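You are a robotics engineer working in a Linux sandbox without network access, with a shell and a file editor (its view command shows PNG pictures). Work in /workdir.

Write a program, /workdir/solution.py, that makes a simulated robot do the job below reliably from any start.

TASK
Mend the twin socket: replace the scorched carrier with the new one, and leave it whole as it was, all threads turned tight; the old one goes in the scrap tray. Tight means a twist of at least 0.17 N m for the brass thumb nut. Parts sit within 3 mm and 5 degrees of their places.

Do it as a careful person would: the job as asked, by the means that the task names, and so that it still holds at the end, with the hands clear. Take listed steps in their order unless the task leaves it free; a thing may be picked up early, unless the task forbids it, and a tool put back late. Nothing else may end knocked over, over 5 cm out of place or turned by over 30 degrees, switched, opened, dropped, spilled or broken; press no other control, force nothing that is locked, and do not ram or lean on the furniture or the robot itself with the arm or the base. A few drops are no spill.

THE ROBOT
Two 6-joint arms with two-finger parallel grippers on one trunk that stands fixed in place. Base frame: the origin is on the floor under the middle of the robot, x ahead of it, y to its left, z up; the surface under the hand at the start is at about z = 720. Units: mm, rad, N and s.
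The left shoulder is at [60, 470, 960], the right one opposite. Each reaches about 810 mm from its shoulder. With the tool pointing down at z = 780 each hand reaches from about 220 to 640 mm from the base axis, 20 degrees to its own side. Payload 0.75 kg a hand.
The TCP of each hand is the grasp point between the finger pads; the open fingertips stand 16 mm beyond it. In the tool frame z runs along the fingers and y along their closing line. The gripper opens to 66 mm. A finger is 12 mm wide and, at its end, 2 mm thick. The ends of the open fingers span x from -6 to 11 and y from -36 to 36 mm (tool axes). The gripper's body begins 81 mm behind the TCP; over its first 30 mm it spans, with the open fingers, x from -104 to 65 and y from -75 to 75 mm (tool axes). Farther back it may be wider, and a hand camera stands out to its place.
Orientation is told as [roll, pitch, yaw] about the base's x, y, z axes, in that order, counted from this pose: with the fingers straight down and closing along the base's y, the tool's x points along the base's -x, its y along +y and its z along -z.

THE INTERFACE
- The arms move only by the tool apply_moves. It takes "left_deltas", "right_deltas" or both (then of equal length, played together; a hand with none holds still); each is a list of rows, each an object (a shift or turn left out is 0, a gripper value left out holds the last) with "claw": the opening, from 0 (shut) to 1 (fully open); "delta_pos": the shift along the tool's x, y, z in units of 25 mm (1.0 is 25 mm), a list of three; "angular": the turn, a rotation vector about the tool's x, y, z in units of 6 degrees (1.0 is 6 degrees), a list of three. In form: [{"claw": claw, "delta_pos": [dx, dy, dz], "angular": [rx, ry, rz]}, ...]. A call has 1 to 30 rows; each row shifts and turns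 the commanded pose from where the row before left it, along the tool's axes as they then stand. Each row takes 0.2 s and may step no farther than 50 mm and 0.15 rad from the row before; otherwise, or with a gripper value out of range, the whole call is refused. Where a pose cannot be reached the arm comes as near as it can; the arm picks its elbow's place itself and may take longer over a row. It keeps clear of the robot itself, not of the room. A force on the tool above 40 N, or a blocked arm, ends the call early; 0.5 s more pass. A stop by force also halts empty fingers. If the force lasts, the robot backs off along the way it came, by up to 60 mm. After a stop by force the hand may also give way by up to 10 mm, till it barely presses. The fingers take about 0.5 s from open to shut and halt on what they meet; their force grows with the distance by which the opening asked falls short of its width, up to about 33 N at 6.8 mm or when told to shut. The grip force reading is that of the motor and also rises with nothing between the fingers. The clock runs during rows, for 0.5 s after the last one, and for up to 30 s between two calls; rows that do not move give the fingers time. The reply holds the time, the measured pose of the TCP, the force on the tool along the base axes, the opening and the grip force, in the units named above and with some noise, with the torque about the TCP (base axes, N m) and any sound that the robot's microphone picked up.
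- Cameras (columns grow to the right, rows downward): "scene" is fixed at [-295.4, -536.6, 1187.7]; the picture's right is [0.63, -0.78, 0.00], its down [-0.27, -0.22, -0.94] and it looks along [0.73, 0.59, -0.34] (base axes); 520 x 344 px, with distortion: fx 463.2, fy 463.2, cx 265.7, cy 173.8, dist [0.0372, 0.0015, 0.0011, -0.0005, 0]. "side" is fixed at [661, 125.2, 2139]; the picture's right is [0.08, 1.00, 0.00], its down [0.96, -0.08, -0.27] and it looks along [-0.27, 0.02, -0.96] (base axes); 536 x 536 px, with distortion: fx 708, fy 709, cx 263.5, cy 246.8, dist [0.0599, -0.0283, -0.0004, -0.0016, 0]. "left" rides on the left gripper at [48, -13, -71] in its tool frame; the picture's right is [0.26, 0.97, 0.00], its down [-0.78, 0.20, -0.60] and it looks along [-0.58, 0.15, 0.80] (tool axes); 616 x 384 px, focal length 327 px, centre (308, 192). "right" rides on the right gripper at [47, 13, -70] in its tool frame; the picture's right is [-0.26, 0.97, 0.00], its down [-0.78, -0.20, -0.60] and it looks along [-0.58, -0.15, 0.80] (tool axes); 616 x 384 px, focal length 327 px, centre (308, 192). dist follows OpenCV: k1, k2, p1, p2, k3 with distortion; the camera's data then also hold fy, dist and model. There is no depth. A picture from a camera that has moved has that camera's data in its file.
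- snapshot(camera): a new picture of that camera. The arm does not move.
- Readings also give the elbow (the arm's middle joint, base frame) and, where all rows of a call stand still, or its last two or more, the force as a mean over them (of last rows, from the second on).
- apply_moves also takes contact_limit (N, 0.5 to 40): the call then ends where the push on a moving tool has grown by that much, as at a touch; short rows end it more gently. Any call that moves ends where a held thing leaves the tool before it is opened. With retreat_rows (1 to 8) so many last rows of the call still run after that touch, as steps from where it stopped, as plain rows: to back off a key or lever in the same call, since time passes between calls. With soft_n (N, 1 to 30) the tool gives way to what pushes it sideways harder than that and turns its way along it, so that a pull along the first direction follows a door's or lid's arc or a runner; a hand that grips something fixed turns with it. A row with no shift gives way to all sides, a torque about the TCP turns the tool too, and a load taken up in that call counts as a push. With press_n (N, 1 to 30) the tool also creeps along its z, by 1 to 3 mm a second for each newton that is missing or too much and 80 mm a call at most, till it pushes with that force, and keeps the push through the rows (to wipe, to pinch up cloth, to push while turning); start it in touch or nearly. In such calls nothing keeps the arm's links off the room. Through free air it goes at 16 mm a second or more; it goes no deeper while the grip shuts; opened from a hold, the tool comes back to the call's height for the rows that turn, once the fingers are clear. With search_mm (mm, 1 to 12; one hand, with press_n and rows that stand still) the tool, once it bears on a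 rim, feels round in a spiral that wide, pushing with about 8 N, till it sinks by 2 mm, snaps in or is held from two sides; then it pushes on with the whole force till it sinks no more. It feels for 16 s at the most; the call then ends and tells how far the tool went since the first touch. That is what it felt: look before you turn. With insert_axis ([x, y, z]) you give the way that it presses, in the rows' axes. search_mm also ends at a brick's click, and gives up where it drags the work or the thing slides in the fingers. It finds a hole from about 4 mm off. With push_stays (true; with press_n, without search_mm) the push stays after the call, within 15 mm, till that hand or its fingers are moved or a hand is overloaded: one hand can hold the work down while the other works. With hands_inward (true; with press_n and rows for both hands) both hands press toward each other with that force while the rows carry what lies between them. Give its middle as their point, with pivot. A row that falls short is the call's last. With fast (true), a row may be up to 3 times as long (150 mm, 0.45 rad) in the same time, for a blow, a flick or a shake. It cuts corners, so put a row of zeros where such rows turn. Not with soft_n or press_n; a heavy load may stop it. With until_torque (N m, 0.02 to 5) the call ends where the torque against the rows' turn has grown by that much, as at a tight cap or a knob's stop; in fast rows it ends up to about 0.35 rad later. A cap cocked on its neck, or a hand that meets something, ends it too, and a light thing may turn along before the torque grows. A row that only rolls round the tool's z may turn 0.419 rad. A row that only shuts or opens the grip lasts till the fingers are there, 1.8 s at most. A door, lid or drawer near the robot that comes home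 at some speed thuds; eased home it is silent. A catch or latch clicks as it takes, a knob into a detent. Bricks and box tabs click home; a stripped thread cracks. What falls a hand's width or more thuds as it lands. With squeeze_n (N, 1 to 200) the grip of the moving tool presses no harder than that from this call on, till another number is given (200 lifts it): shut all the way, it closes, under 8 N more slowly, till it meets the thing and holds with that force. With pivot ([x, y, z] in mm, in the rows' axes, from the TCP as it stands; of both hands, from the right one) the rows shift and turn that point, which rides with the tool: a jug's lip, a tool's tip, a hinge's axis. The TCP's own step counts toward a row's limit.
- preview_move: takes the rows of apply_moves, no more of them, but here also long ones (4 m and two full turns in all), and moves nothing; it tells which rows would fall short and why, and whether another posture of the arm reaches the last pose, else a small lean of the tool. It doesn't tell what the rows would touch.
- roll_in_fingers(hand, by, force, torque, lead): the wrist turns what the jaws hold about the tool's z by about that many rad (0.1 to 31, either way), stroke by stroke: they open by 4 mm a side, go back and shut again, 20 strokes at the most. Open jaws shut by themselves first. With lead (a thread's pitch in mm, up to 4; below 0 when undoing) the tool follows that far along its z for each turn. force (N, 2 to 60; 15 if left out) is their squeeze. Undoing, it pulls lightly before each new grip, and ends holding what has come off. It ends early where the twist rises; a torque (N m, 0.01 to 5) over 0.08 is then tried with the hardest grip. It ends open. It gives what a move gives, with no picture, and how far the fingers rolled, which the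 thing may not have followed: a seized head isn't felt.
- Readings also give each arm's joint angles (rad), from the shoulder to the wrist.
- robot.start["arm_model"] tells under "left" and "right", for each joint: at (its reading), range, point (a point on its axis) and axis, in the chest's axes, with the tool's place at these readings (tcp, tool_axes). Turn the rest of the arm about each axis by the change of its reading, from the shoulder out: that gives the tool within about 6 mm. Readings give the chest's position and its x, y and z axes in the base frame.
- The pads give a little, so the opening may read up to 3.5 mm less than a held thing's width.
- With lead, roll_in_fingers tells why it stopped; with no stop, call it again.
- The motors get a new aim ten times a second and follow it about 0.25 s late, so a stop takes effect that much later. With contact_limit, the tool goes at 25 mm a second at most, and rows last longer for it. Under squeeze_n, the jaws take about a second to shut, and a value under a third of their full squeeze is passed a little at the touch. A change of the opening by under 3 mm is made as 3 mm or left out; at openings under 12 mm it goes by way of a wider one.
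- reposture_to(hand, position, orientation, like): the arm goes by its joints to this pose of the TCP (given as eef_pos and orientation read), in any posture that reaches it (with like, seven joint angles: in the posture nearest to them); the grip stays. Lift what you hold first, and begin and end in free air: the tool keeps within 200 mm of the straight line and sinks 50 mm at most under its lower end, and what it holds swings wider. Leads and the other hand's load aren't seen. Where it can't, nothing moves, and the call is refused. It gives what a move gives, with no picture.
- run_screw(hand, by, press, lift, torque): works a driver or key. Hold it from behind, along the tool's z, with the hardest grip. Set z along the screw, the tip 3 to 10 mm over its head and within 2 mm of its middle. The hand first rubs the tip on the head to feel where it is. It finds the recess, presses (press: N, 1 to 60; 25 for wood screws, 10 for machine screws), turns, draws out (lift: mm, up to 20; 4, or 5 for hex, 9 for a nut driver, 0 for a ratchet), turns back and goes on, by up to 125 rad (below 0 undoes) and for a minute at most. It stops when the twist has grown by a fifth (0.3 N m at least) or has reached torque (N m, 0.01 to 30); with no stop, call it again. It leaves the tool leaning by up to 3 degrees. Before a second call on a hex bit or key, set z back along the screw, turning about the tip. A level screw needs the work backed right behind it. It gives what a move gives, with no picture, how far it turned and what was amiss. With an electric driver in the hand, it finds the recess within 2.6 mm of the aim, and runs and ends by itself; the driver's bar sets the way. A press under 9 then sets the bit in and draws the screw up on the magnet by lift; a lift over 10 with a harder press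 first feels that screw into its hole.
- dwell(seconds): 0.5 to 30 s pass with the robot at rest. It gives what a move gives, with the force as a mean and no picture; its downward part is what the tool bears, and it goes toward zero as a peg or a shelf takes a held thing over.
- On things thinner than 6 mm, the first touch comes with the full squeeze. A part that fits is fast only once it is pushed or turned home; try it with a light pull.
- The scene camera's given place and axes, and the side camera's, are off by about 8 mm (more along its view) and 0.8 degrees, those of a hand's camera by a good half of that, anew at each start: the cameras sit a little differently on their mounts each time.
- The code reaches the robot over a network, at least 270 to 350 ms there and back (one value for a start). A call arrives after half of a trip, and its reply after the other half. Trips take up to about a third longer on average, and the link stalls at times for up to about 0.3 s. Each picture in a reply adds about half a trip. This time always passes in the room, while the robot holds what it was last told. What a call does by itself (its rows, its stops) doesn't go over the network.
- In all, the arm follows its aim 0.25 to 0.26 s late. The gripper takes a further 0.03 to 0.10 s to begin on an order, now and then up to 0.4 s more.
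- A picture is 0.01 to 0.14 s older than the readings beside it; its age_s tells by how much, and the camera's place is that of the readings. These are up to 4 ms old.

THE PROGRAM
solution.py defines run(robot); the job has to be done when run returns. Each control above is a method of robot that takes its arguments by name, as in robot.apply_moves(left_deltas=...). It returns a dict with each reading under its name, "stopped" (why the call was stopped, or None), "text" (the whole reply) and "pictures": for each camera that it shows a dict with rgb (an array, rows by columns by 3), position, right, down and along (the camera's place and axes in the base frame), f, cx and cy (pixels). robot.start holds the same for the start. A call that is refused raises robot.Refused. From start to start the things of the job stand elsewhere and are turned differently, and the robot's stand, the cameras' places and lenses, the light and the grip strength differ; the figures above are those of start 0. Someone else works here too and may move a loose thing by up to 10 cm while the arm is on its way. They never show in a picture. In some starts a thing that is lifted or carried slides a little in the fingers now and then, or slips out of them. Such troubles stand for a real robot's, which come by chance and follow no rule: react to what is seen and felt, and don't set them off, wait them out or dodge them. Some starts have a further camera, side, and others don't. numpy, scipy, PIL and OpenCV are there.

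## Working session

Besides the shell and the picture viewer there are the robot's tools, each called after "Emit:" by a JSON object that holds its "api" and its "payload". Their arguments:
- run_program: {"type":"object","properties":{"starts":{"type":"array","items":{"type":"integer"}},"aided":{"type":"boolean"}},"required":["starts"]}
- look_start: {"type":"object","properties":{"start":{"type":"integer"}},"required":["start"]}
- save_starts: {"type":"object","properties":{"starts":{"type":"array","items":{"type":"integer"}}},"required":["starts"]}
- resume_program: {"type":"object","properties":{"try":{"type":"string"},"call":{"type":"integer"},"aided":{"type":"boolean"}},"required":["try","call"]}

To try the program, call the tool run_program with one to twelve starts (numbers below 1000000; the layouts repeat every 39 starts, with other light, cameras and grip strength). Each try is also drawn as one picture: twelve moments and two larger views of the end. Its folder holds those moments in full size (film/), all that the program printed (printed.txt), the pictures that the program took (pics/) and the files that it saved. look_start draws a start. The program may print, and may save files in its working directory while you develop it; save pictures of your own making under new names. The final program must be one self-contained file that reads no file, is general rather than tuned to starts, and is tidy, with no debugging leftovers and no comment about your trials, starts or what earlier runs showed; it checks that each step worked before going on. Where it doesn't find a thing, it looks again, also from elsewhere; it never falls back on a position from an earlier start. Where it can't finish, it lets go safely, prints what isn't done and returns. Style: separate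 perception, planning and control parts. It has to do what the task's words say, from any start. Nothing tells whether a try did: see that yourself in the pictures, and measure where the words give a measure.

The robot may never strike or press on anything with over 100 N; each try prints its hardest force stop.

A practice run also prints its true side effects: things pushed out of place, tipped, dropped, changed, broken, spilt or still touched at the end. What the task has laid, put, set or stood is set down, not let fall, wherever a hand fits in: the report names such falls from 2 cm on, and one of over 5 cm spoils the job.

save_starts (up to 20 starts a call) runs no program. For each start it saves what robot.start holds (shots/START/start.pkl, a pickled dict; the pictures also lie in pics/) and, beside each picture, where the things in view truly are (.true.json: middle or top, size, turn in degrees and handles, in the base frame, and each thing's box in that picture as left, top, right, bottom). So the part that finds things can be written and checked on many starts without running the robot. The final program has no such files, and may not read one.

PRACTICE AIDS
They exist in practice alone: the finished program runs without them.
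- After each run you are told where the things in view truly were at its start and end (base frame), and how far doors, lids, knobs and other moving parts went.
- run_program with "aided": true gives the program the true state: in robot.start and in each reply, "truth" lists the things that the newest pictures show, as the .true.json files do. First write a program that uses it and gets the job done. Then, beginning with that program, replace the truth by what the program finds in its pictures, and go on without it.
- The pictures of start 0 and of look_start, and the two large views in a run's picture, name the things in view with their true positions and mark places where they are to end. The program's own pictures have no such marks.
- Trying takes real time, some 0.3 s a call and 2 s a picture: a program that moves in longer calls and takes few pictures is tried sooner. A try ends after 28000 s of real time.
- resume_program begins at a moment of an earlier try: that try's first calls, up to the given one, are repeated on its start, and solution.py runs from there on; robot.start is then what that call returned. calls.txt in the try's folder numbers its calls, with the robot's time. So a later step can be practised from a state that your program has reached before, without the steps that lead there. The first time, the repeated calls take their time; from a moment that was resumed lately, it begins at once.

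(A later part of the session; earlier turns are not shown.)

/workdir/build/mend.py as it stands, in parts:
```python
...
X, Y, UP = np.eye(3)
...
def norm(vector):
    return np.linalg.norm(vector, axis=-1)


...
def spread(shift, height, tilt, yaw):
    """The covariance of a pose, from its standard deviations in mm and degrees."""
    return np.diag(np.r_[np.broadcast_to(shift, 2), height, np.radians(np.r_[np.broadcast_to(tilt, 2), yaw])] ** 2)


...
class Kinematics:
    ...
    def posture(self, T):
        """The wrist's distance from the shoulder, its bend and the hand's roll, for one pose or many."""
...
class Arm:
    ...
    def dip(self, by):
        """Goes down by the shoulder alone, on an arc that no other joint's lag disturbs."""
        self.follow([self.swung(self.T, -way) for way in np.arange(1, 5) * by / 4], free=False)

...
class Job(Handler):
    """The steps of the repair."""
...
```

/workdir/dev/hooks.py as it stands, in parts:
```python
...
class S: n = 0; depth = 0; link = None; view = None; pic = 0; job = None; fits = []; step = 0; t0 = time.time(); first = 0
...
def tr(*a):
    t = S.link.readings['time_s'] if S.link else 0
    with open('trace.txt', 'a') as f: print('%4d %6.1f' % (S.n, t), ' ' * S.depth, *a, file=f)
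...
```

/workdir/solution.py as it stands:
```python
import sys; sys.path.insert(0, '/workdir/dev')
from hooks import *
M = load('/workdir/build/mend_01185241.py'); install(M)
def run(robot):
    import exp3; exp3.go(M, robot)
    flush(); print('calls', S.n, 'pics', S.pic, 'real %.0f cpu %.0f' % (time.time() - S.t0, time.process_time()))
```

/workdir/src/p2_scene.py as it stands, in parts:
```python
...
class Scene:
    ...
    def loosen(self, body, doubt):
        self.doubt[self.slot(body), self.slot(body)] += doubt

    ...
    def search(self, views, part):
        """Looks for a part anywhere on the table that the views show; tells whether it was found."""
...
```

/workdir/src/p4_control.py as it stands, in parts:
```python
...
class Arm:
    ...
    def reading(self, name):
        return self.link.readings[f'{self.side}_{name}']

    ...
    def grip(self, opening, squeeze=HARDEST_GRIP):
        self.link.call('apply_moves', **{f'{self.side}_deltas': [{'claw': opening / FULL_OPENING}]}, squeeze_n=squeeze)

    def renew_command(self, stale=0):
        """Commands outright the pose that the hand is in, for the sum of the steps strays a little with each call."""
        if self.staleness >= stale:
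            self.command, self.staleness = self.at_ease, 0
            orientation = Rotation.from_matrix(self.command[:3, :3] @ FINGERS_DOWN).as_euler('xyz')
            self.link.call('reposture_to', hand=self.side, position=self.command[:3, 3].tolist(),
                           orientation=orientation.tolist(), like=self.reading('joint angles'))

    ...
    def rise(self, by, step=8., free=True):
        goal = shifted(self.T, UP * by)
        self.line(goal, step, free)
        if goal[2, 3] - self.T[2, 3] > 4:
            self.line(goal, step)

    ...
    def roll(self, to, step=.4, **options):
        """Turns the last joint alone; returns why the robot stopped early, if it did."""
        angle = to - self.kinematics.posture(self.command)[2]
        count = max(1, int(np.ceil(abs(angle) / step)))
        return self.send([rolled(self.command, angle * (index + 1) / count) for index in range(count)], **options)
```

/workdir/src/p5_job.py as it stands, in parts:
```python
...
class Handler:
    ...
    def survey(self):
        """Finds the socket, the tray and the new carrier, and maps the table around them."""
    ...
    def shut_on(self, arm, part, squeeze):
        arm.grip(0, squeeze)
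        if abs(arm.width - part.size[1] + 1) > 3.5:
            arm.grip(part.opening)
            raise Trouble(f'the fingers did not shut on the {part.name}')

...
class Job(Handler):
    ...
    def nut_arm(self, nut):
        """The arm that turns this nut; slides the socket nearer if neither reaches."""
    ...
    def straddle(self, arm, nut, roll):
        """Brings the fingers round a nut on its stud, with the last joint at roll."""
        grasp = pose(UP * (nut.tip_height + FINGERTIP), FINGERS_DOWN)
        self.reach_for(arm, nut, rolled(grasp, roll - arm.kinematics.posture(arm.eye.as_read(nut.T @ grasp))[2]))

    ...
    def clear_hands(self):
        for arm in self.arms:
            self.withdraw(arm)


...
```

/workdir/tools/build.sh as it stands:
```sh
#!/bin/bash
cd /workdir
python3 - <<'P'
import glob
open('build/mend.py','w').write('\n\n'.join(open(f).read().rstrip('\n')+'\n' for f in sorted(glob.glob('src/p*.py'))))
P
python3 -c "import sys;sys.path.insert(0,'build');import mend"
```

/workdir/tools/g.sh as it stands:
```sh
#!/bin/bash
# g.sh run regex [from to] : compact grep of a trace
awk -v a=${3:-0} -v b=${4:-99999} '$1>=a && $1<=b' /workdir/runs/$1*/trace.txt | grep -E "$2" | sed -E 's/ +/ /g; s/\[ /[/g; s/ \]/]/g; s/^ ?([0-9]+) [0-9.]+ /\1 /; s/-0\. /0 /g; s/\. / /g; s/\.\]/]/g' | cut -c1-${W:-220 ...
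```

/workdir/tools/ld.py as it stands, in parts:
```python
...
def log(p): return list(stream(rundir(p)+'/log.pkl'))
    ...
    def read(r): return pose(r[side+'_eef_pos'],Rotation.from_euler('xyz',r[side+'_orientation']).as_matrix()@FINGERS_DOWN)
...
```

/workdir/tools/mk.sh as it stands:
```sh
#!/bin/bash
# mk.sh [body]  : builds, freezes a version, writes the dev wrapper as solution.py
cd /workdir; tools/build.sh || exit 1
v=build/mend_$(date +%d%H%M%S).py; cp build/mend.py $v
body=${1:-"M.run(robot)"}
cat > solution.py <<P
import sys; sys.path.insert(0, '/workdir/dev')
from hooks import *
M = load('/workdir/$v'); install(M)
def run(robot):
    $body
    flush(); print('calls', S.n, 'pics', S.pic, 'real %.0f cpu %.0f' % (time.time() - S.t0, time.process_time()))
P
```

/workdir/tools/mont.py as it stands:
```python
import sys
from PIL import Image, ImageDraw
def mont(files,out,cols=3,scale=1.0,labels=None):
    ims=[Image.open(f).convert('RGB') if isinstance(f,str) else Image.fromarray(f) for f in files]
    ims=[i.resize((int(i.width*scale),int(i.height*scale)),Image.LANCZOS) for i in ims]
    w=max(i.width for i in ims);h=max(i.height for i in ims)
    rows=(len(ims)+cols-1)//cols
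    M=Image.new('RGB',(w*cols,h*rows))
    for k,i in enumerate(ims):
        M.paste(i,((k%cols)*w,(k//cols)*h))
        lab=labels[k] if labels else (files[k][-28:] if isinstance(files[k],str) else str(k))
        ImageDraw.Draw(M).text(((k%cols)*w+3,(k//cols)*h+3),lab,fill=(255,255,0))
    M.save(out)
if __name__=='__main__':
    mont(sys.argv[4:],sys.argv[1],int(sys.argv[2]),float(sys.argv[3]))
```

Emit:
{"api": "run_program", "payload": {"starts": [7,12,17], "aided": true}}

```text
start 7: the program ran to its end; ended at 305 s after 190 calls; force stops 0; side effects: none; picture: runs/023_start7/film.png
truly, at the start (base frame, mm): socket block middle [381.0, 194.0, 757.0], turned -73.0 degrees; new carrier middle [344.0, 386.0, 734.0], turned -21.0 degrees; socket cover middle [381.0, 194.0, 760.0], turned -73.0 degrees; contact bar middle [390.0, 197.0, 758.0], turned -73.0 degrees; brass thumb nut middle [364.0, 252.0, 786.0], turned -73.0 degrees; brass thumb nut middle [398.0, 137.0, 786.0], turned -73.0 degrees; scrap tray top [413.0, -138.0, 724.0], turned -72.0 degrees; spares board middle [392.0, 383.0, 723.0], turned -92.0 degrees; clothes peg middle [410.0, 30.0, 725.0], turned -85.0 degrees; scrap tray middle [413.0, -138.0, 734.0], turned -72.0 degrees; leaflet middle [626.0, 345.0, 853.0], turned -93.0 degrees; tape drawer middle [403.0, 331.0, 606.0], slid to 0.0 (shut 0.0, open 260.0); cream plug of the power strip middle [685.0, -35.0, 743.0], turned -139.0 degrees; tool drawer middle [403.0, -206.0, 606.0], slid to 0.0 (shut 0.0, open 260.0)
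truly, at the end (base frame, mm): socket block middle [369.0, 198.0, 757.0], turned -72.0 degrees; new carrier middle [344.0, 386.0, 734.0], turned -21.0 degrees; socket cover middle [369.0, 198.0, 760.0], turned -72.0 degrees; contact bar middle [360.0, 194.0, 758.0], turned -72.0 degrees; contact bar middle [378.0, 200.0, 758.0], turned -72.0 degrees; brass thumb nut middle [351.0, 255.0, 786.0], turned -45.0 degrees; brass thumb nut middle [387.0, 141.0, 786.0], turned -87.0 degrees; scrap tray top [413.0, -138.0, 724.0], turned -72.0 degrees; spares board middle [392.0, 383.0, 723.0], turned -92.0 degrees; leaflet middle [626.0, 345.0, 853.0], turned -93.0 degrees; scrap tray middle [413.0, -138.0, 734.0], turned -72.0 degrees; tape drawer middle [403.0, 331.0, 606.0], slid to 0.0 (shut 0.0, open 260.0)
truly, parts that move: tape drawer slides from 0 (shut) to 260 (open) mm: 0 at the start, 0 to 0 on the way, 0 at the end; tool drawer slides from 0 (shut) to 260 (open) mm: 0 at the start, 0 to 0 on the way, 0 at the end
calls 190 pics 16 real 341 cpu 11

start 12: the program crashed; ended at 248 s after 155 calls; force stops 0; side effects: none; picture: runs/023_start12/film.png
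truly, at the start (base frame, mm): socket block middle [404.0, 238.0, 757.0], turned -93.0 degrees; new carrier middle [379.0, 404.0, 732.0], turned -67.0 degrees; socket cover middle [404.0, 238.0, 760.0], turned -93.0 degrees; contact bar middle [394.0, 239.0, 758.0], turned -93.0 degrees; contact bar middle [413.0, 238.0, 758.0], turned -93.0 degrees; brass thumb nut middle [407.0, 298.0, 786.0], turned -93.0 degrees; brass thumb nut middle [400.0, 178.0, 786.0], turned -93.0 degrees; scrap tray top [416.0, -98.0, 724.0], turned -65.0 degrees; clothes peg middle [410.0, 80.0, 725.0], turned -85.0 degrees; scrap tray middle [416.0, -98.0, 734.0], turned -65.0 degrees; spares board middle [440.0, 433.0, 723.0], turned -76.0 degrees; tape drawer middle [403.0, 381.0, 606.0], slid to 0.0 (shut 0.0, open 260.0); leaflet middle [694.0, 455.0, 853.0], turned -106.0 degrees; tool drawer middle [403.0, -156.0, 606.0], slid to 0.0 (shut 0.0, open 260.0)
truly, at the end (base frame, mm): socket block middle [346.0, 268.0, 757.0], turned -146.0 degrees; new carrier middle [379.0, 404.0, 732.0], turned -67.0 degrees; socket cover middle [346.0, 268.0, 760.0], turned -146.0 degrees; contact bar middle [341.0, 276.0, 758.0], turned -146.0 degrees; contact bar middle [352.0, 260.0, 758.0], turned -146.0 degrees; brass thumb nut middle [396.0, 302.0, 786.0], turned -152.0 degrees; brass thumb nut middle [297.0, 235.0, 786.0], turned 158.0 degrees; scrap tray top [416.0, -98.0, 724.0], turned -65.0 degrees; spares board middle [440.0, 433.0, 723.0], turned -76.0 degrees; clothes peg middle [410.0, 80.0, 725.0], turned -85.0 degrees; tape drawer middle [403.0, 381.0, 606.0], slid to 0.0 (shut 0.0, open 260.0); leaflet middle [694.0, 455.0, 853.0], turned -106.0 degrees; scrap tray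 middle [416.0, -98.0, 734.0], turned -65.0 degrees; cream plug of the power strip middle [685.0, 15.0, 743.0], turned -139.0 degrees
truly, parts that move: tape drawer slides from 0 (shut) to 260 (open) mm: 0 at the start, 0 to 0 on the way, 0 at the end; tool drawer slides from 0 (shut) to 260 (open) mm: 0 at the start, 0 to 0 on the way, 0 at the end
Traceback (most recent call last):
  File "solution.py", line 5, in run
    import exp3; exp3.go(M, robot)
                 ~~~~~~~^^^^^^^^^^
  File "/workdir/dev/exp3.py", line 25, in go
    arm.renew_command(); arm.grip(nut.opening); job.straddle(arm, nut, -1.)
                                                ~~~~~~~~~~~~^^^^^^^^^^^^^^^
  File "/workdir/dev/hooks.py", line 81, in f
    try: r = f0(self, *a, **k)
             ~~^^^^^^^^^^^^^^^
  File "/workdir/build/mend_01185241.py", line 1536, in straddle
    self.reach_for(arm, nut, rolled(grasp, roll - arm.kinematics.posture(arm.eye.as_read(nut.T @ grasp))[2]))
    ~~~~~~~~~~~~~~^^^^^^^^^^^^^^^^^^^^^^^^^^^^^^^^^^^^^^^^^^^^^^^^^^^^^^^^^^^^^^^^^^^^^^^^^^^^^^^^^^^^^^^^^^^
  File "/workdir/dev/hooks.py", line 81, in f
    try: r = f0(self, *a, **k)
             ~~^^^^^^^^^^^^^^^
  File "/workdir/build/mend_01185241.py", line 1301, in reach_for
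    self.observe(arm, part)
    ~~~~~~~~~~~~^^^^^^^^^^^
  File "/workdir/build/mend_01185241.py", line 1278, in observe
    raise Trouble(f'the {root.name} was not where it had been')
mend.Trouble: the socket was not where it had been

start 17: the program crashed; ended at 248 s after 146 calls; force stops 0; side effects: none; picture: runs/023_start17/film.png
truly, at the start (base frame, mm): socket block middle [354.0, 243.0, 757.0], turned -106.0 degrees; new carrier middle [402.0, 458.0, 732.0], turned 38.0 degrees; socket cover middle [354.0, 243.0, 760.0], turned -106.0 degrees; contact bar middle [363.0, 241.0, 758.0], turned -106.0 degrees; brass thumb nut middle [371.0, 301.0, 786.0], turned -106.0 degrees; brass thumb nut middle [338.0, 186.0, 786.0], turned -106.0 degrees; scrap tray top [432.0, -79.0, 724.0], turned -98.0 degrees; clothes peg middle [410.0, 80.0, 725.0], turned -85.0 degrees; scrap tray middle [432.0, -79.0, 734.0], turned -98.0 degrees; spares board middle [332.0, 451.0, 723.0], turned -80.0 degrees; tool drawer middle [403.0, -156.0, 606.0], slid to 0.0 (shut 0.0, open 260.0); leaflet middle [654.0, 413.0, 853.0], turned -101.0 degrees; cream plug of the power strip middle [685.0, 15.0, 743.0], turned -139.0 degrees; tape drawer middle [403.0, 381.0, 606.0], slid to 0.0 (shut 0.0, open 260.0)
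truly, at the end (base frame, mm): socket block middle [333.0, 255.0, 757.0], turned -130.0 degrees; new carrier middle [402.0, 458.0, 732.0], turned 38.0 degrees; socket cover middle [334.0, 255.0, 760.0], turned -130.0 degrees; contact bar middle [325.0, 260.0, 758.0], turned -130.0 degrees; contact bar middle [340.0, 248.0, 758.0], turned -130.0 degrees; brass thumb nut middle [372.0, 301.0, 786.0], turned -131.0 degrees; brass thumb nut middle [295.0, 208.0, 786.0], turned 123.0 degrees; scrap tray top [432.0, -79.0, 724.0], turned -98.0 degrees; spares board middle [332.0, 451.0, 723.0], turned -80.0 degrees; tape drawer middle [403.0, 381.0, 606.0], slid to 0.0 (shut 0.0, open 260.0); clothes peg middle [410.0, 80.0, 725.0], turned -85.0 degrees; leaflet middle [654.0, 413.0, 853.0], turned -101.0 degrees; scrap tray middle [432.0, -79.0, 734.0], turned -98.0 degrees; cream plug of the power strip middle [685.0, 15.0, 743.0], turned -139.0 degrees
truly, parts that move: tool drawer slides from 0 (shut) to 260 (open) mm: 0 at the start, 0 to 0 on the way, 0 at the end; tape drawer slides from 0 (shut) to 260 (open) mm: 0 at the start, 0 to 0 on the way, 0 at the end
Traceback (most recent call last):
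  File "solution.py", line 5, in run
    import exp3; exp3.go(M, robot)
                 ~~~~~~~^^^^^^^^^^
  File "/workdir/dev/exp3.py", line 25, in go
    arm.renew_command(); arm.grip(nut.opening); job.straddle(arm, nut, -1.)
                                                ~~~~~~~~~~~~^^^^^^^^^^^^^^^
  File "/workdir/dev/hooks.py", line 81, in f
    try: r = f0(self, *a, **k)
             ~~^^^^^^^^^^^^^^^
  File "/workdir/build/mend_01185241.py", line 1536, in straddle
    self.reach_for(arm, nut, rolled(grasp, roll - arm.kinematics.posture(arm.eye.as_read(nut.T @ grasp))[2]))
    ~~~~~~~~~~~~~~^^^^^^^^^^^^^^^^^^^^^^^^^^^^^^^^^^^^^^^^^^^^^^^^^^^^^^^^^^^^^^^^^^^^^^^^^^^^^^^^^^^^^^^^^^^
  File "/workdir/dev/hooks.py", line 81, in f
    try: r = f0(self, *a, **k)
             ~~^^^^^^^^^^^^^^^
  File "/workdir/build/mend_01185241.py", line 1301, in reach_for
    self.observe(arm, part)
    ~~~~~~~~~~~~^^^^^^^^^^^
  File "/workdir/build/mend_01185241.py", line 1280, in observe
    raise Trouble(f'the {root.name} has moved')
mend.Trouble: the socket has moved
```

```bash
cd /workdir; for s in 7 12 17; do echo == $s; W=520 tools/g.sh 023_start$s 'EXP|SOUND|STOP|TROUB' | sed 's/TRUE//g'; done
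```

```text
== 7
58 EXP loosen 40:12 69:-5 113:-2 148:-9 176:-18 213:-23 258:-21 300:-13 342:-12 385:-12 425:-7 466:-8 Fz 14 q7 -0.52  [399, 136, 786] y-57  [382, 194, 757] y-73 
66 EXP tighten -27:4 -60:16 -95:20 -131:26 -168:27 -210:27 -245:29 -283:40 Fz 12 q7 -0.80  [399, 136, 786] y-73  [382, 194, 757] y-73 
80 EXP loosen 20:-24 65:-24 103:-19 145:-18 185:-12 231:-11 271:-11 316:-2 358:-7 397:-2 Fz 14 q7 -0.40  [400, 136, 786] y-51  [382, 193, 757] y-73 
102 EXP strip -65:2 -151:5 -215:22 -294:24 -374:26 -442:41 -524:43 -594:58 -671:60 -751:60 -842:58 -915:49 -1009:34 -1095:27 -1186:11 -1259:17 -1329:29 -1412:26 -1491:35 -1576:25 -1676:-5 -1756:0 Fz 9 q7 -2.16  [394, 136, 786] y-89  [378, 193, 757] y-74 
134 EXP loosen 21:-14 52:-25 92:-32 136:-29 178:-22 220:-22 274:-4 307:-12 349:-12 385:-14 426:-11 473:-10 Fz 18 q7 -0.55  [362, 251, 786] y-51  [378, 193, 757] y-75 
138 STOP the grip shut on nothing
138 EXP rif time_s: 225.8 | left_eef_pos: [367.5, 251.8, 800.7] | left_orientation: [-0.019, 0.0, 2.955] | left_ft_force: [2.1, -0.3, 2.2] | left_mean force: [1.67, -0.47, 3.16] | left_moment: [0.14, 0.27, 0.04] | left_gripper_width: 0.0 | left_gripper_force: 26.1 | left_joint angles: [0.627, 0.389, 0.0, 1.977, -0.026, 0.782, -2.684] | left_elbow: [197.0, 37 l at [370.3 254.4 799.1] q7 -2.68 F [2.1 -0.3 2.2] Mz 0.04 w 0.0  [350, 256, 786] y-74  [368, 199, 757] y-72 
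166 EXP loosen 21:-27 52:-38 96:-33 141:-27 178:-26 225:-20 261:-17 303:-13 345:-9 391:-2 Fz 20 q7 -0.56  [349, 256, 786] y-53  [368, 199, 757] y-72 
168 STOP stopped in row 21 (left hand): the torque grew by the amount asked; the commanded pose is now the measured one
168 EXP until stopped in row 21 (left hand): the torque grew by the amount asked; the commanded pose is now the measured one l at [353.8 257.3 798] q7 -0.84 F [1.6 -2 1.8] Mz -0.24 w 22.0  [349, 256, 786] y-67  [368, 198, 757] y-72 
183 EXP loosen 17:-28 57:-20 99:-21 145:-12 185:-12 220:-8 275:1 307:-9 340:-14 394:-1 Fz 20 q7 -0.44  [351, 255, 786] y-45  [369, 198, 757] y-72 
== 12
54 EXP loosen 28:-26 61:-22 103:-22 146:-25 195:-11 225:-11 274:-11 310:-11 349:-13 396:-5 434:-8 480:-5 Fz 13 q7 -0.53  [401, 178, 786] y-67  [404, 238, 757] y-93 
75 EXP tighten -35:1 -70:-1 -121:-2 -154:-1 -196:8 -232:10 -269:6 -304:13 -353:5 -395:2 -426:11 -480:-4 -519:-7 -555:-5 -594:9 -623:20 -660:20 -705:19 -737:25 -775:30 -814:35 Fz 11 q7 -1.34  [401, 178, 786] y-95  [404, 237, 757] y-93 
95 EXP loosen 17:-21 57:-25 98:-26 136:-21 181:-27 221:-22 265:-11 305:-9 347:-10 391:-10 Fz 13 q7 -0.95  [402, 177, 786] y-74  [405, 237, 757] y-93 
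117 EXP strip -70:1 -147:13 -227:21 -292:23 -365:26 -440:37 -513:44 -594:54 -674:42 -761:37 -843:44 -927:38 -1018:16 -1103:15 -1180:19 -1259:22 -1341:17 -1423:16 -1501:12 -1580:19 -1658:18 -1735:22 Fz 13 q7 -2.69  [403, 176, 786] y-148  [406, 236, 757] y-93 
143 EXP loosen 35:-3 76:0 122:9 158:6 192:-2 225:-20 261:-22 293:-33 352:-13 378:-25 427:-7 474:-3 Fz 15 q7 -0.51  [409, 296, 786] y-79  [406, 236, 757] y-93 
147 STOP the grip shut on nothing
147 EXP rif time_s: 232.7 | left_eef_pos: [412.8, 297.8, 800.3] | left_orientation: [0.028, -0.017, 2.938] | left_ft_force: [-2.6, 1.6, 2.3] | left_mean force: [-3.96, 1.5, 2.06] | left_moment: [0.04, -0.04, -0.03] | left_gripper_width: 0.0 | left_gripper_force: 26.2 | left_joint angles: [0.438, 0.428, 0.0, 1.911, 0.042, 0.813, -2.936] | left_elbow: [222.1, l at [410 296.8 798.1] q7 -2.94 F [-2.6 1.6 2.3] Mz -0.03 w 0.0  [396, 302, 786] y-152  [346, 268, 757] y-146
155 !!! TROUBLE the socket was not where it had been
== 17
54 EXP loosen 21:-14 66:-17 108:-17 150:-10 195:-5 234:-2 274:-2 316:4 363:8 396:0 434:0 473:-3 Fz 14 q7 -0.53  [338, 185, 786] y-101  [355, 243, 757] y-106
73 EXP tighten -20:15 -74:6 -105:16 -140:19 -184:18 -218:21 -259:21 -297:20 -335:24 -374:19 -414:21 -452:22 -491:23 -531:25 -571:24 -608:27 -646:26 -695:28 -725:44 Fz 13 q7 -1.26  [339, 185, 786] y-143  [355, 243, 757] y-106
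88 EXP loosen 24:-16 57:-28 94:-40 127:-46 157:-57 207:-42 235:-50 288:-38 324:-37 370:-38 Fz 16 q7 -0.88  [339, 185, 786] y-138  [355, 243, 757] y-106
110 EXP strip -42:-2 -124:4 -196:22 -276:13 -356:16 -433:15 -515:18 -589:18 -674:24 -751:23 -833:21 -910:25 -990:25 -1069:29 -1151:28 -1229:31 -1306:37 -1390:36 -1454:44 -1536:45 -1618:41 -1690:51 Fz 8 q7 -2.57  [337, 185, 786] y145  [354, 243, 757] y-106
136 EXP loosen 23:3 67:6 95:-16 124:-27 180:-17 210:-27 259:-21 294:-17 334:-14 386:0 419:-13 461:2 Fz 17 q7 -0.53  [371, 299, 786] y-87  [354, 242, 757] y-106
140 STOP the arm has no room for the strokes
140 EXP rif time_s: 238.2 | left_eef_pos: [370.7, 299.7, 798.6] | left_orientation: [-0.03, 0.022, -2.751] | left_ft_force: [0.4, 0.8, -0.2] | left_mean force: [0.19, 0.06, -0.08] | left_moment: [0.17, 0.03, 0.09] | left_gripper_width: 22.7 | left_gripper_force: 33.4 | left_joint angles: [0.522, 0.342, 0.0, 2.072, -0.054, 0.737, -2.189] | left_elbow: [196.1, l at [370.7 301.7 797.9] q7 -2.19 F [0.4 0.8 -0.2] Mz 0.09 w 22.7  [372, 301, 786] y-131  [333, 255, 757] y-130
146 !!! TROUBLE the socket has moved
```

```bash
cd /workdir; cat > /tmp/c2.py <<'P'
exec(open('tools/ld.py').read())
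import sys
def show(run,a,b):
    out=[]
    for n,c,k,r in log(run):
        if a<=n<=b and 'time_s' in r:
            p=np.array(r['left_eef_pos'])
            nuts=[t for t in r['truth'] if t['name']=='brass thumb nut']
            t=min(nuts,key=lambda t:norm(np.array(t['centre'])[:2]-p[:2]))
            out.append('%.0f/%.0f M%.0f w%.1f'%(np.degrees(r['left_joint angles'][6]),t['yaw'],r['left_moment'][2]*100,r['left_gripper_width']))
            for l in r['text'].split('\n'):
                if re.search('crack|click|thud|micro',l): out.append(l)
    print(run,' | '.join(out))
import re
show('023_start17',40,110);show('023_start12',54,117)
L=log('023_start12');print(L[100][3]['text']);print([k for k in L[100][3]])
P
python3 /tmp/c2.py
```

```text
023_start17 -58/-106 M2 w36.0 | -58/-106 M3 w23.8 | -58/-106 M6 w23.8 | -56/-106 M-14 w23.8 | -54/-106 M-17 w23.8 | -51/-105 M-17 w23.8 | -49/-105 M-10 w23.8 | -46/-105 M-5 w23.8 | -44/-105 M-2 w23.4 | -42/-105 M-2 w23.4 | -39/-105 M4 w23.0 | -37/-105 M8 w22.3 | -35/-105 M0 w22.3 | -33/-103 M0 w22.3 | -30/-101 M-3 w22.3 | -32/-102 M15 w22.3 | -35/-105 M6 w22.3 | -36/-107 M16 w22.3 | -39/-109 M19 w22.3 | -41/-112 M18 w22.3 | -43/-114 M21 w22.3 | -45/-116 M21 w22.3 | -47/-118 M20 w22.3 | -50/-120 M24 w22.3 | -52/-123 M19 w22.3 | -54/-125 M21 w22.3 | -56/-127 M22 w22.3 | -59/-130 M23 w22.3 | -61/-132 M25 w22.3 | -63/-134 M24 w22.3 | -65/-136 M27 w22.3 | -67/-138 M26 w22.3 | -70/-141 M28 w22.3 | -72/-143 M44 w22.3 | -72/-143 M-8 w22.3 | -72/-142 M1 w36.4 | -72/-142 M5 w36.4 | -72/-143 M6 w22.3 | -72/-143 M9 w22.3 | -70/-143 M-16 w22.0 | -68/-143 M-28 w22.3 | -66/-142 M-40 w22.3 | -64/-142 M-46 w22.3 | -63/-141 M-57 w22.3 | -60/-141 M-42 w22.7 | -58/-140 M-50 w23.0 | -55/-139 M-38 w23.0 | -53/-139 M-37 w23.4 | -50/-138 M-38 w23.4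 | -53/-138 M-2 w23.0 | -58/-138 M4 w22.7 | -62/-138 M22 w22.3 | -66/-142 M13 w22.3 | -71/-146 M16 w22.3 | -75/-150 M15 w22.0 | -80/-154 M18 w22.0 | -84/-158 M18 w22.0 | -89/-163 M24 w22.0 | -94/-167 M23 w22.0 | -98/-172 M21 w22.0 | -103/-176 M25 w22.0 | -107/180 M25 w22.0 | -112/176 M29 w22.0 | -116/172 M28 w22.0 | -121/168 M31 w22.0 | -125/164 M37 w22.0 | -130/161 M36 w22.0 | -134/157 M44 w22.0 | -138/153 M45 w22.3 | -143/149 M41 w22.3 | -147/145 M51 w22.3
023_start12 -30/-67 M-5 w23.8 | -32/-69 M1 w23.8 | -34/-70 M-1 w23.8 | -37/-73 M-2 w23.7 | -39/-75 M-1 w23.7 | -41/-77 M8 w23.7 | -43/-79 M10 w23.7 | -45/-81 M6 w23.7 | -47/-82 M13 w23.7 | -50/-83 M5 w23.6 | -53/-83 M2 w23.6 | -54/-83 M11 w23.2 | -58/-83 M-4 w22.9 | -60/-83 M-7 w22.6 | -62/-83 M-5 w22.3 | -64/-83 M9 w22.1 | -66/-85 M20 w22.1 | -68/-87 M20 w22.1 | -70/-89 M19 w22.1 | -72/-90 M25 w22.1 | -74/-93 M30 w22.1 | -77/-95 M35 w22.1 | -77/-95 M2 w22.1 | -77/-95 M-2 w36.1 | -77/-95 M0 w36.1 | -77/-95 M-5 w36.1 | -76/-95 M3 w36.1 | -76/-95 M2 w36.1 | -77/-95 M-2 w36.1 | -77/-95 M5 w36.1 | -77/-94 M4 w22.3 | -77/-94 M1 w22.3 | -76/-94 M-21 w22.3 | -74/-93 M-25 w22.3 | -71/-91 M-26 w22.3 | -69/-89 M-21 w22.3 | -67/-86 M-27 w22.3 | -64/-84 M-22 w22.3 | -62/-81 M-11 w22.3 | -59/-79 M-9 w22.3 | -57/-76 M-10 w22.3 | -54/-74 M-10 w22.3 | -58/-78 M1 w22.3 | -63/-82 M13 w22.3 | -67/-86 M21 w22.3 | -71/-90 M23 w22.3 | -75/-93 M26 w22.3 | -80/-97 M37 w22.3 | -84/-100 M44 w22.3 | -89/-104 M54 w22.5 | -93/-106 M42 w22.8 | -98/-106 M37 w23.2 | -103/-107 M44 w23.6 | -108/-107 M38 w23.8 | -113/-108 M16 w23.8 | -118/-113 M15 w23.8 | -122/-117 M19 w23.8 | -127/-122 M22 w23.8 | -131/-126 M17 w23.8 | -136/-131 M16 w23.8 | -140/-135 M12 w23.8 | -145/-140 M19 w23.8 | -149/-144 M18 w23.8 | -154/-148 M22 w23.8
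time_s: 147.6
left_eef_pos: [402.5, 177.1, 800.6]
left_orientation: [-0.03, -0.037, -2.049]
left_ft_force: [1.8, -2.1, 16.1]
left_moment: [0.32, 0.2, 0.37]
left_gripper_width: 22.3
left_gripper_force: 33.3
left_joint angles: [0.689, 0.578, 0.0, 1.632, 0.051, 0.955, -1.391]
left_elbow: [224.9, 334.1, 1179.0]
right_eef_pos: [278.0, -426.9, 1005.5]
right_orientation: [-0.009, -0.016, -0.047]
right_ft_force: [-0.2, 1.1, -0.4]
right_moment: [0.02, -0.01, -0.04]
right_gripper_width: 66.0
right_gripper_force: 0.1
right_joint angles: [0.206, -0.447, 0.0, 2.189, -0.012, 1.388, 0.255]
right_elbow: [-14.1, -486.0, 1255.9]
left joints allow a turn about the tool's z of: [1.571, -4.363]
chest position: [-0.1, -0.1, 960.1]
chest axes: [[1.0, 0.0, 0.0003], [0.0, 1.0, 0.0], [-0.0003, 0.0, 1.0]]
['stopped', 'text', 'time_s', 'left_eef_pos', 'left_orientation', 'left_ft_force', 'left_moment', 'left_gripper_width', 'left_gripper_force', 'left_joint angles', 'left_elbow', 'right_eef_pos', 'right_orientation', 'right_ft_force', 'right_moment', 'right_gripper_width', 'right_gripper_force', 'right_joint angles', 'right_elbow', "left joints allow a turn about the tool's z of", 'chest position', 'chest axes', 'truth']
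```

```bash
cd /workdir; cat > /tmp/c2.py <<'P'
exec(open('tools/ld.py').read())
import re,collections
for run in ('023_start7','023_start12','023_start17','016_start7','022_start7','022_start17','022_start28','022_start12'):
    c=collections.Counter()
    for n,cc,k,r in log(run):
        for l in r['text'].split('\n'):
            if not re.match(r'(left|right)[_ ]|chest|time_s|stopped in',l): c[re.sub(r'[-\d.]+','#',l)[:110]]+=1
    print(run,dict(c))
def show(run,a,b):
    out=[]
    for n,c,k,r in log(run):
        if a<=n<=b and 'time_s' in r:
            p=np.array(r['left_eef_pos'])
            t=min([t for t in r['truth'] if t['name']=='brass thumb nut'],key=lambda t:norm(np.array(t['centre'])[:2]-p[:2]))
            cv=[t for t in r['truth'] if t['name']=='socket cover'][0]
            print(n,'%.0f/%.0f t%.0f w%.1f'%(np.degrees(r['left_joint angles'][6]),t['yaw'],t['tilt'],r['left_gripper_width']),p,np.array(r['left_moment'])*100,np.array(r['left_ft_force']),t['centre'],cv['yaw'])
show('023_start17',71,95);show('023_start12',99,110)
P
python3 /tmp/c2.py | sed -E 's/ +/ /g; s/\[ /[/g; s/\.0//g'
```

```text
023_start7 {'taken': 16, 'fingers rolled: #': 1, 'strokes: #': 1, 'stopped: the grip shut on nothing': 1}
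023_start12 {'taken': 16, 'fingers rolled: #': 1, 'strokes: #': 1, 'stopped: the grip shut on nothing': 1}
023_start17 {'taken': 15, 'fingers rolled: #': 1, 'strokes: #': 1, 'stopped: the arm has no room for the strokes': 1}
016_start7 {'taken': 59}
022_start7 {}
022_start17 {}
022_start28 {}
022_start12 {}
71 -67/-138 t0 w22.3 [339.2 184.1 795.4] [-30. -30. 26.] [-4. 3.8 12.6] [339, 185, 786] -106
72 -70/-141 t0 w22.3 [339.2 184.1 795.3] [-22. -65. 28.] [-3.7 3.9 10.7] [339, 185, 786] -106
73 -72/-143 t0 w22.3 [339.2 184.1 795.4] [-6. -19. 44.] [-1.7 1.6 12.7] [339, 185, 786] -106
74 -72/-143 t0 w22.3 [339.1 184.1 795.3] [-23. -7. -8.] [-0.9 0.5 1. ] [339, 185, 786] -106
75 -72/-142 t0 w36.4 [339.2 184.3 795.7] [6. 11. 1.] [-0.7 0.5 -0.8] [340, 184, 786] -105
76 -72/-142 t0 w36.4 [338.9 184.3 798.8] [27. 31. 5.] [4.1 -5.2 -2.8] [340, 184, 786] -105
77 -72/-143 t0 w22.3 [339.1 184.1 798.8] [-17. -10. 6.] [-0.5 0.9 0. ] [338, 185, 786] -106
78 -72/-143 t0 w22.3 [339.2 184.2 798.8] [7. 17. 9.] [-4.8 6.1 17.5] [338, 185, 786] -106
79 -70/-143 t0 w22 [339.3 184.2 798.6] [9. 13. -16.] [-4.9 6. 15.7] [339, 185, 786] -106
80 -68/-143 t0 w22.3 [339.4 184.1 798.4] [-11. -2. -28.] [-5.8 7.1 13.5] [339, 185, 786] -106
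81 -66/-142 t0 w22.3 [339.5 184.3 798.2] [-16. -30. -40.] [-6.7 7.2 14.1] [339, 185, 786] -106
82 -64/-142 t0 w22.3 [339.5 184.3 798. ] [-21. -4. -46.] [-6.8 7.5 13.5] [339, 185, 786] -106
83 -63/-141 t0 w22.3 [339.6 184.4 797.8] [-25. -29. -57.] [-8.4 8.4 13.5] [339, 185, 786] -106
84 -60/-141 t0 w22.7 [339.9 184.5 797.5] [-37. -11. -42.] [-6.1 8. 13.2] [339, 185, 786] -106
85 -58/-140 t0 w23 [340. 184.7 797.4] [35. 24. -50.] [-0.9 1.2 15.5] [339, 185, 786] -106
86 -55/-139 t0 w23 [340.1 185. 797.1] [30. 42. -38.] [1.3 -0.2 15.9] [339, 185, 786] -106
87 -53/-139 t0 w23.4 [340.2 185.1 796.9] [17. 33. -37.] [2.2 -0.2 15.8] [339, 185, 786] -106
88 -50/-138 t0 w23.4 [340.3 185.3 796.8] [-17. 0. -38.] [-2.4 3.8 15.5] [339, 185, 786] -106
89 -53/-138 t0 w23 [340.4 185.6 796.5] [-21. -36. -2.] [-7.2 8.3 13. ] [339, 185, 786] -106
90 -58/-138 t0 w22.7 [340.5 186. 796. ] [-1. -6. 4.] [-4.3 7.5 12.4] [339, 185, 786] -106
91 -62/-138 t0 w22.3 [340.7 186.1 795.6] [26. 25. 22.] [-0.9 2.4 10.3] [339, 185, 786] -106
92 -66/-142 t0 w22.3 [340.8 186.1 795.5] [-1. -18. 13.] [-3.6 5.6 10.4] [339, 185, 786] -106
93 -71/-146 t0 w22.3 [340.9 186. 795.5] [6. -12. 16.] [-3.2 5.1 10.6] [339, 185, 786] -106
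94 -75/-150 t0 w22 [341. 186. 795.6] [-1. -20. 15.] [-4.2 5.8 10. ] [339, 185, 786] -106
95 -80/-154 t0 w22 [341.1 185.9 795.6] [8. -17. 18.] [-1.2 5.4 10.1] [339, 185, 786] -106
99 -71/-90 t0 w22.3 [402.6 177. 800.7] [32. 21. 23.] [0.8 -1.6 16.9] [402, 177, 786] -93
100 -75/-93 t0 w22.3 [402.5 177.1 800.5] [33. 20. 26.] [3.3 -5. 16.9] [402, 177, 786] -93
101 -80/-97 t0 w22.3 [402.5 177.1 800.6] [32. 20. 37.] [1.8 -2.1 16.1] [403, 177, 786] -93
102 -84/-100 t0 w22.3 [402.3 177.1 800.5] [20. 6. 44.] [0. -0.1 15.9] [403, 177, 786] -93
103 -89/-104 t0 w22.5 [402.2 177.2 800.4] [23. 1. 54.] [-0.6 -0.4 15.5] [403, 177, 786] -93
104 -93/-106 t0 w22.8 [402. 177.2 800.1] [14. 3. 42.] [-4. 1.9 13.7] [403, 177, 786] -93
105 -98/-106 t0 w23.2 [401.6 177.5 799.7] [12. 3. 37.] [-2.4 0.4 12.3] [403, 177, 786] -93
106 -103/-107 t0 w23.6 [401.4 177.6 799.2] [-13. -18. 44.] [-6.1 6.3 12.3] [403, 177, 786] -93
107 -108/-107 t0 w23.8 [401.4 177.7 798.7] [-17. -25. 38.] [-7.1 4.9 10.7] [403, 177, 786] -93
108 -113/-108 t0 w23.8 [401.3 177.9 798.2] [-14. -19. 16.] [-6.8 5.2 10. ] [403, 177, 786] -93
109 -118/-113 t0 w23.8 [401.3 178. 798.2] [-16. -24. 15.] [-7.6 5.7 12.9] [403, 177, 786] -93
110 -122/-117 t0 w23.8 [401.3 178.2 798.3] [-19. -25. 19.] [-5.6 4.9 12.9] [403, 177, 786] -93
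```

```bash
cd /workdir; cat > dev/exp3.py <<'P'
from hooks import *
def go(M, robot):
    job = M.Job(robot); job.survey(); UP = M.UP
    def yaws(arm):
        T = S.link.readings['truth']; p = arm.T[:2, 3]
        n = min([t for t in T if t['name'] == 'brass thumb nut'], key=lambda t: np.linalg.norm(np.array(t['centre'])[:2] - p))
        b = [t for t in T if t['name'] == 'socket block'][0]
        return (n['yaw'] - b['yaw'] + 180) % 360 - 180, b['yaw']
    def sweep(arm, label, step, n, stop=lambda t: False):
        q0 = arm.kinematics.posture(arm.command)[2]; out = []; b0 = yaws(arm)[1]; z0 = arm.T[2, 3]
        for i in range(1, n + 1):
            s = arm.roll(q0 + step * i); lag = (arm.kinematics.posture(arm.read)[2] - q0 - step * i) * 1e3
            out.append('%.0f:%.0f,%.0f' % (yaws(arm)[0], arm.twist * 100, lag))
            if s or stop(arm.twist) or abs(yaws(arm)[1] - b0) > 2.5: break
        tr('EXP', label, ' '.join(out), 'Fz %.0f w %.1f z %.1f>%.1f block %+d' % (arm.reading('ft_force')[2], arm.width, z0 - nut.T[2, 3] - 17, arm.T[2, 3] - nut.T[2, 3] - 17, yaws(arm)[1] - b0))
    def hold(arm, press):
        job.straddle(arm, nut, arm.kinematics.posture(arm.read)[2])
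        for i in range(5):
            job.shut_on(arm, nut, 200)
            if arm.width < 22.7: break
            arm.grip(nut.opening); arm.roll(arm.kinematics.posture(arm.command)[2] + .2)
        arm.renew_command()
        if press: arm.dip(press)
    def release(arm):
        arm.renew_command(); arm.grip(nut.opening); job.scene.loosen(job.scene.block, M.spread(3, 0, 0, 4))
    nut = job.scene.nuts[0]; nut.tip_height = 4.
    arm = job.nut_arm(nut); job.straddle(arm, nut, -1.)
    for label, press, step, n, limit in (('loosen', 0, .05, 12, 1), ('loosen', 6, .05, 8, 1), ('tighten', 0, -.05, 30, 1), ('loosen', 0, .05, 12, 1), ('tighten', 6, -.05, 30, .4),
                                  ('loosen', 0, .05, 12, 1), ('loosen', 6, .05, 12, 1), ('tighten', 6, -.05, 40, .7), ('tighten', 0, -.05, 8, 1), ('loosen', 6, .05, 16, 1)):
        hold(arm, press); sweep(arm, '%s press %d' % (label, press), step, n, lambda t: t > limit); release(arm)
    arm.rise(30)
    job.clear_hands()
P
tools/mk.sh "import exp3; exp3.go(M, robot)"
```

```text
(no output)
```

Emit:
{"api": "run_program", "payload": {"starts": [7,12,17], "aided": true}}

```text
start 7: the program ran to its end; ended at 457 s after 340 calls; force stops 0; side effects: none; picture: runs/024_start7/film.png
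truly, at the start (base frame, mm): socket block middle [381.0, 194.0, 757.0], turned -73.0 degrees; new carrier middle [344.0, 386.0, 734.0], turned -21.0 degrees; socket cover middle [381.0, 194.0, 760.0], turned -73.0 degrees; contact bar middle [390.0, 197.0, 758.0], turned -73.0 degrees; brass thumb nut middle [364.0, 252.0, 786.0], turned -73.0 degrees; brass thumb nut middle [398.0, 137.0, 786.0], turned -73.0 degrees; scrap tray top [413.0, -138.0, 724.0], turned -72.0 degrees; spares board middle [392.0, 383.0, 723.0], turned -92.0 degrees; clothes peg middle [410.0, 30.0, 725.0], turned -85.0 degrees; scrap tray middle [413.0, -138.0, 734.0], turned -72.0 degrees; leaflet middle [626.0, 345.0, 853.0], turned -93.0 degrees; tape drawer middle [403.0, 331.0, 606.0], slid to 0.0 (shut 0.0, open 260.0); cream plug of the power strip middle [685.0, -35.0, 743.0], turned -139.0 degrees; tool drawer middle [403.0, -206.0, 606.0], slid to 0.0 (shut 0.0, open 260.0)
truly, at the end (base frame, mm): socket block middle [380.0, 197.0, 757.0], turned -76.0 degrees; new carrier middle [344.0, 386.0, 734.0], turned -21.0 degrees; socket cover middle [380.0, 197.0, 760.0], turned -76.0 degrees; contact bar middle [371.0, 195.0, 758.0], turned -76.0 degrees; contact bar middle [390.0, 199.0, 758.0], turned -76.0 degrees; brass thumb nut middle [366.0, 256.0, 786.0], turned -76.0 degrees; brass thumb nut middle [395.0, 139.0, 786.0], turned -59.0 degrees; scrap tray top [413.0, -138.0, 724.0], turned -72.0 degrees; spares board middle [392.0, 383.0, 723.0], turned -92.0 degrees; leaflet middle [626.0, 345.0, 853.0], turned -93.0 degrees; scrap tray middle [413.0, -138.0, 734.0], turned -72.0 degrees; tape drawer middle [403.0, 331.0, 606.0], slid to 0.0 (shut 0.0, open 260.0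)
truly, parts that move: tape drawer slides from 0 (shut) to 260 (open) mm: 0 at the start, 0 to 0 on the way, 0 at the end; tool drawer slides from 0 (shut) to 260 (open) mm: 0 at the start, 0 to 0 on the way, 0 at the end
calls 340 pics 32 real 498 cpu 20

start 12: the program ran to its end; ended at 540 s after 405 calls; force stops 0; side effects: none; picture: runs/024_start12/film.png
truly, at the start (base frame, mm): socket block middle [404.0, 238.0, 757.0], turned -93.0 degrees; new carrier middle [379.0, 404.0, 732.0], turned -67.0 degrees; socket cover middle [404.0, 238.0, 760.0], turned -93.0 degrees; contact bar middle [394.0, 239.0, 758.0], turned -93.0 degrees; contact bar middle [413.0, 238.0, 758.0], turned -93.0 degrees; brass thumb nut middle [407.0, 298.0, 786.0], turned -93.0 degrees; brass thumb nut middle [400.0, 178.0, 786.0], turned -93.0 degrees; scrap tray top [416.0, -98.0, 724.0], turned -65.0 degrees; clothes peg middle [410.0, 80.0, 725.0], turned -85.0 degrees; scrap tray middle [416.0, -98.0, 734.0], turned -65.0 degrees; spares board middle [440.0, 433.0, 723.0], turned -76.0 degrees; tape drawer middle [403.0, 381.0, 606.0], slid to 0.0 (shut 0.0, open 260.0); leaflet middle [694.0, 455.0, 853.0], turned -106.0 degrees; tool drawer middle [403.0, -156.0, 606.0], slid to 0.0 (shut 0.0, open 260.0)
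truly, at the end (base frame, mm): socket block middle [410.0, 240.0, 757.0], turned -99.0 degrees; new carrier middle [379.0, 404.0, 732.0], turned -67.0 degrees; socket cover middle [410.0, 240.0, 760.0], turned -99.0 degrees; contact bar middle [419.0, 237.0, 758.0], turned -99.0 degrees; brass thumb nut middle [420.0, 299.0, 786.0], turned -99.0 degrees; brass thumb nut middle [401.0, 180.0, 786.0], turned -70.0 degrees; scrap tray top [416.0, -98.0, 724.0], turned -65.0 degrees; spares board middle [440.0, 433.0, 723.0], turned -76.0 degrees; tape drawer middle [403.0, 381.0, 606.0], slid to 0.0 (shut 0.0, open 260.0); scrap tray middle [416.0, -98.0, 734.0], turned -65.0 degrees
truly, parts that move: tape drawer slides from 0 (shut) to 260 (open) mm: 0 at the start, 0 to 0 on the way, 0 at the end; tool drawer slides from 0 (shut) to 260 (open) mm: 0 at the start, 0 to 0 on the way, 0 at the end
calls 405 pics 32 real 592 cpu 21

start 17: the program ran to its end; ended at 477 s after 363 calls; force stops 0; side effects: none; picture: runs/024_start17/film.png
truly, at the start (base frame, mm): socket block middle [354.0, 243.0, 757.0], turned -106.0 degrees; new carrier middle [402.0, 458.0, 732.0], turned 38.0 degrees; socket cover middle [354.0, 243.0, 760.0], turned -106.0 degrees; contact bar middle [363.0, 241.0, 758.0], turned -106.0 degrees; brass thumb nut middle [371.0, 301.0, 786.0], turned -106.0 degrees; brass thumb nut middle [338.0, 186.0, 786.0], turned -106.0 degrees; scrap tray top [432.0, -79.0, 724.0], turned -98.0 degrees; clothes peg middle [410.0, 80.0, 725.0], turned -85.0 degrees; scrap tray middle [432.0, -79.0, 734.0], turned -98.0 degrees; spares board middle [332.0, 451.0, 723.0], turned -80.0 degrees; tool drawer middle [403.0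, -156.0, 606.0], slid to 0.0 (shut 0.0, open 260.0); leaflet middle [654.0, 413.0, 853.0], turned -101.0 degrees; cream plug of the power strip middle [685.0, 15.0, 743.0], turned -139.0 degrees; tape drawer middle [403.0, 381.0, 606.0], slid to 0.0 (shut 0.0, open 260.0)
truly, at the end (base frame, mm): socket block middle [363.0, 240.0, 757.0], turned -109.0 degrees; new carrier middle [402.0, 458.0, 732.0], turned 38.0 degrees; socket cover middle [363.0, 240.0, 760.0], turned -109.0 degrees; contact bar middle [353.0, 243.0, 758.0], turned -110.0 degrees; contact bar middle [371.0, 237.0, 758.0], turned -110.0 degrees; brass thumb nut middle [383.0, 296.0, 786.0], turned -109.0 degrees; brass thumb nut middle [342.0, 183.0, 786.0], turned -82.0 degrees; scrap tray top [432.0, -79.0, 724.0], turned -98.0 degrees; spares board middle [332.0, 451.0, 723.0], turned -80.0 degrees; tape drawer middle [403.0, 381.0, 606.0], slid to 0.0 (shut 0.0, open 260.0); leaflet middle [654.0, 413.0, 853.0], turned -101.0 degrees
truly, parts that move: tool drawer slides from 0 (shut) to 260 (open) mm: 0 at the start, 0 to 0 on the way, 0 at the end; tape drawer slides from 0 (shut) to 260 (open) mm: 0 at the start, 0 to 0 on the way, 0 at the end
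calls 363 pics 32 real 514 cpu 21
```

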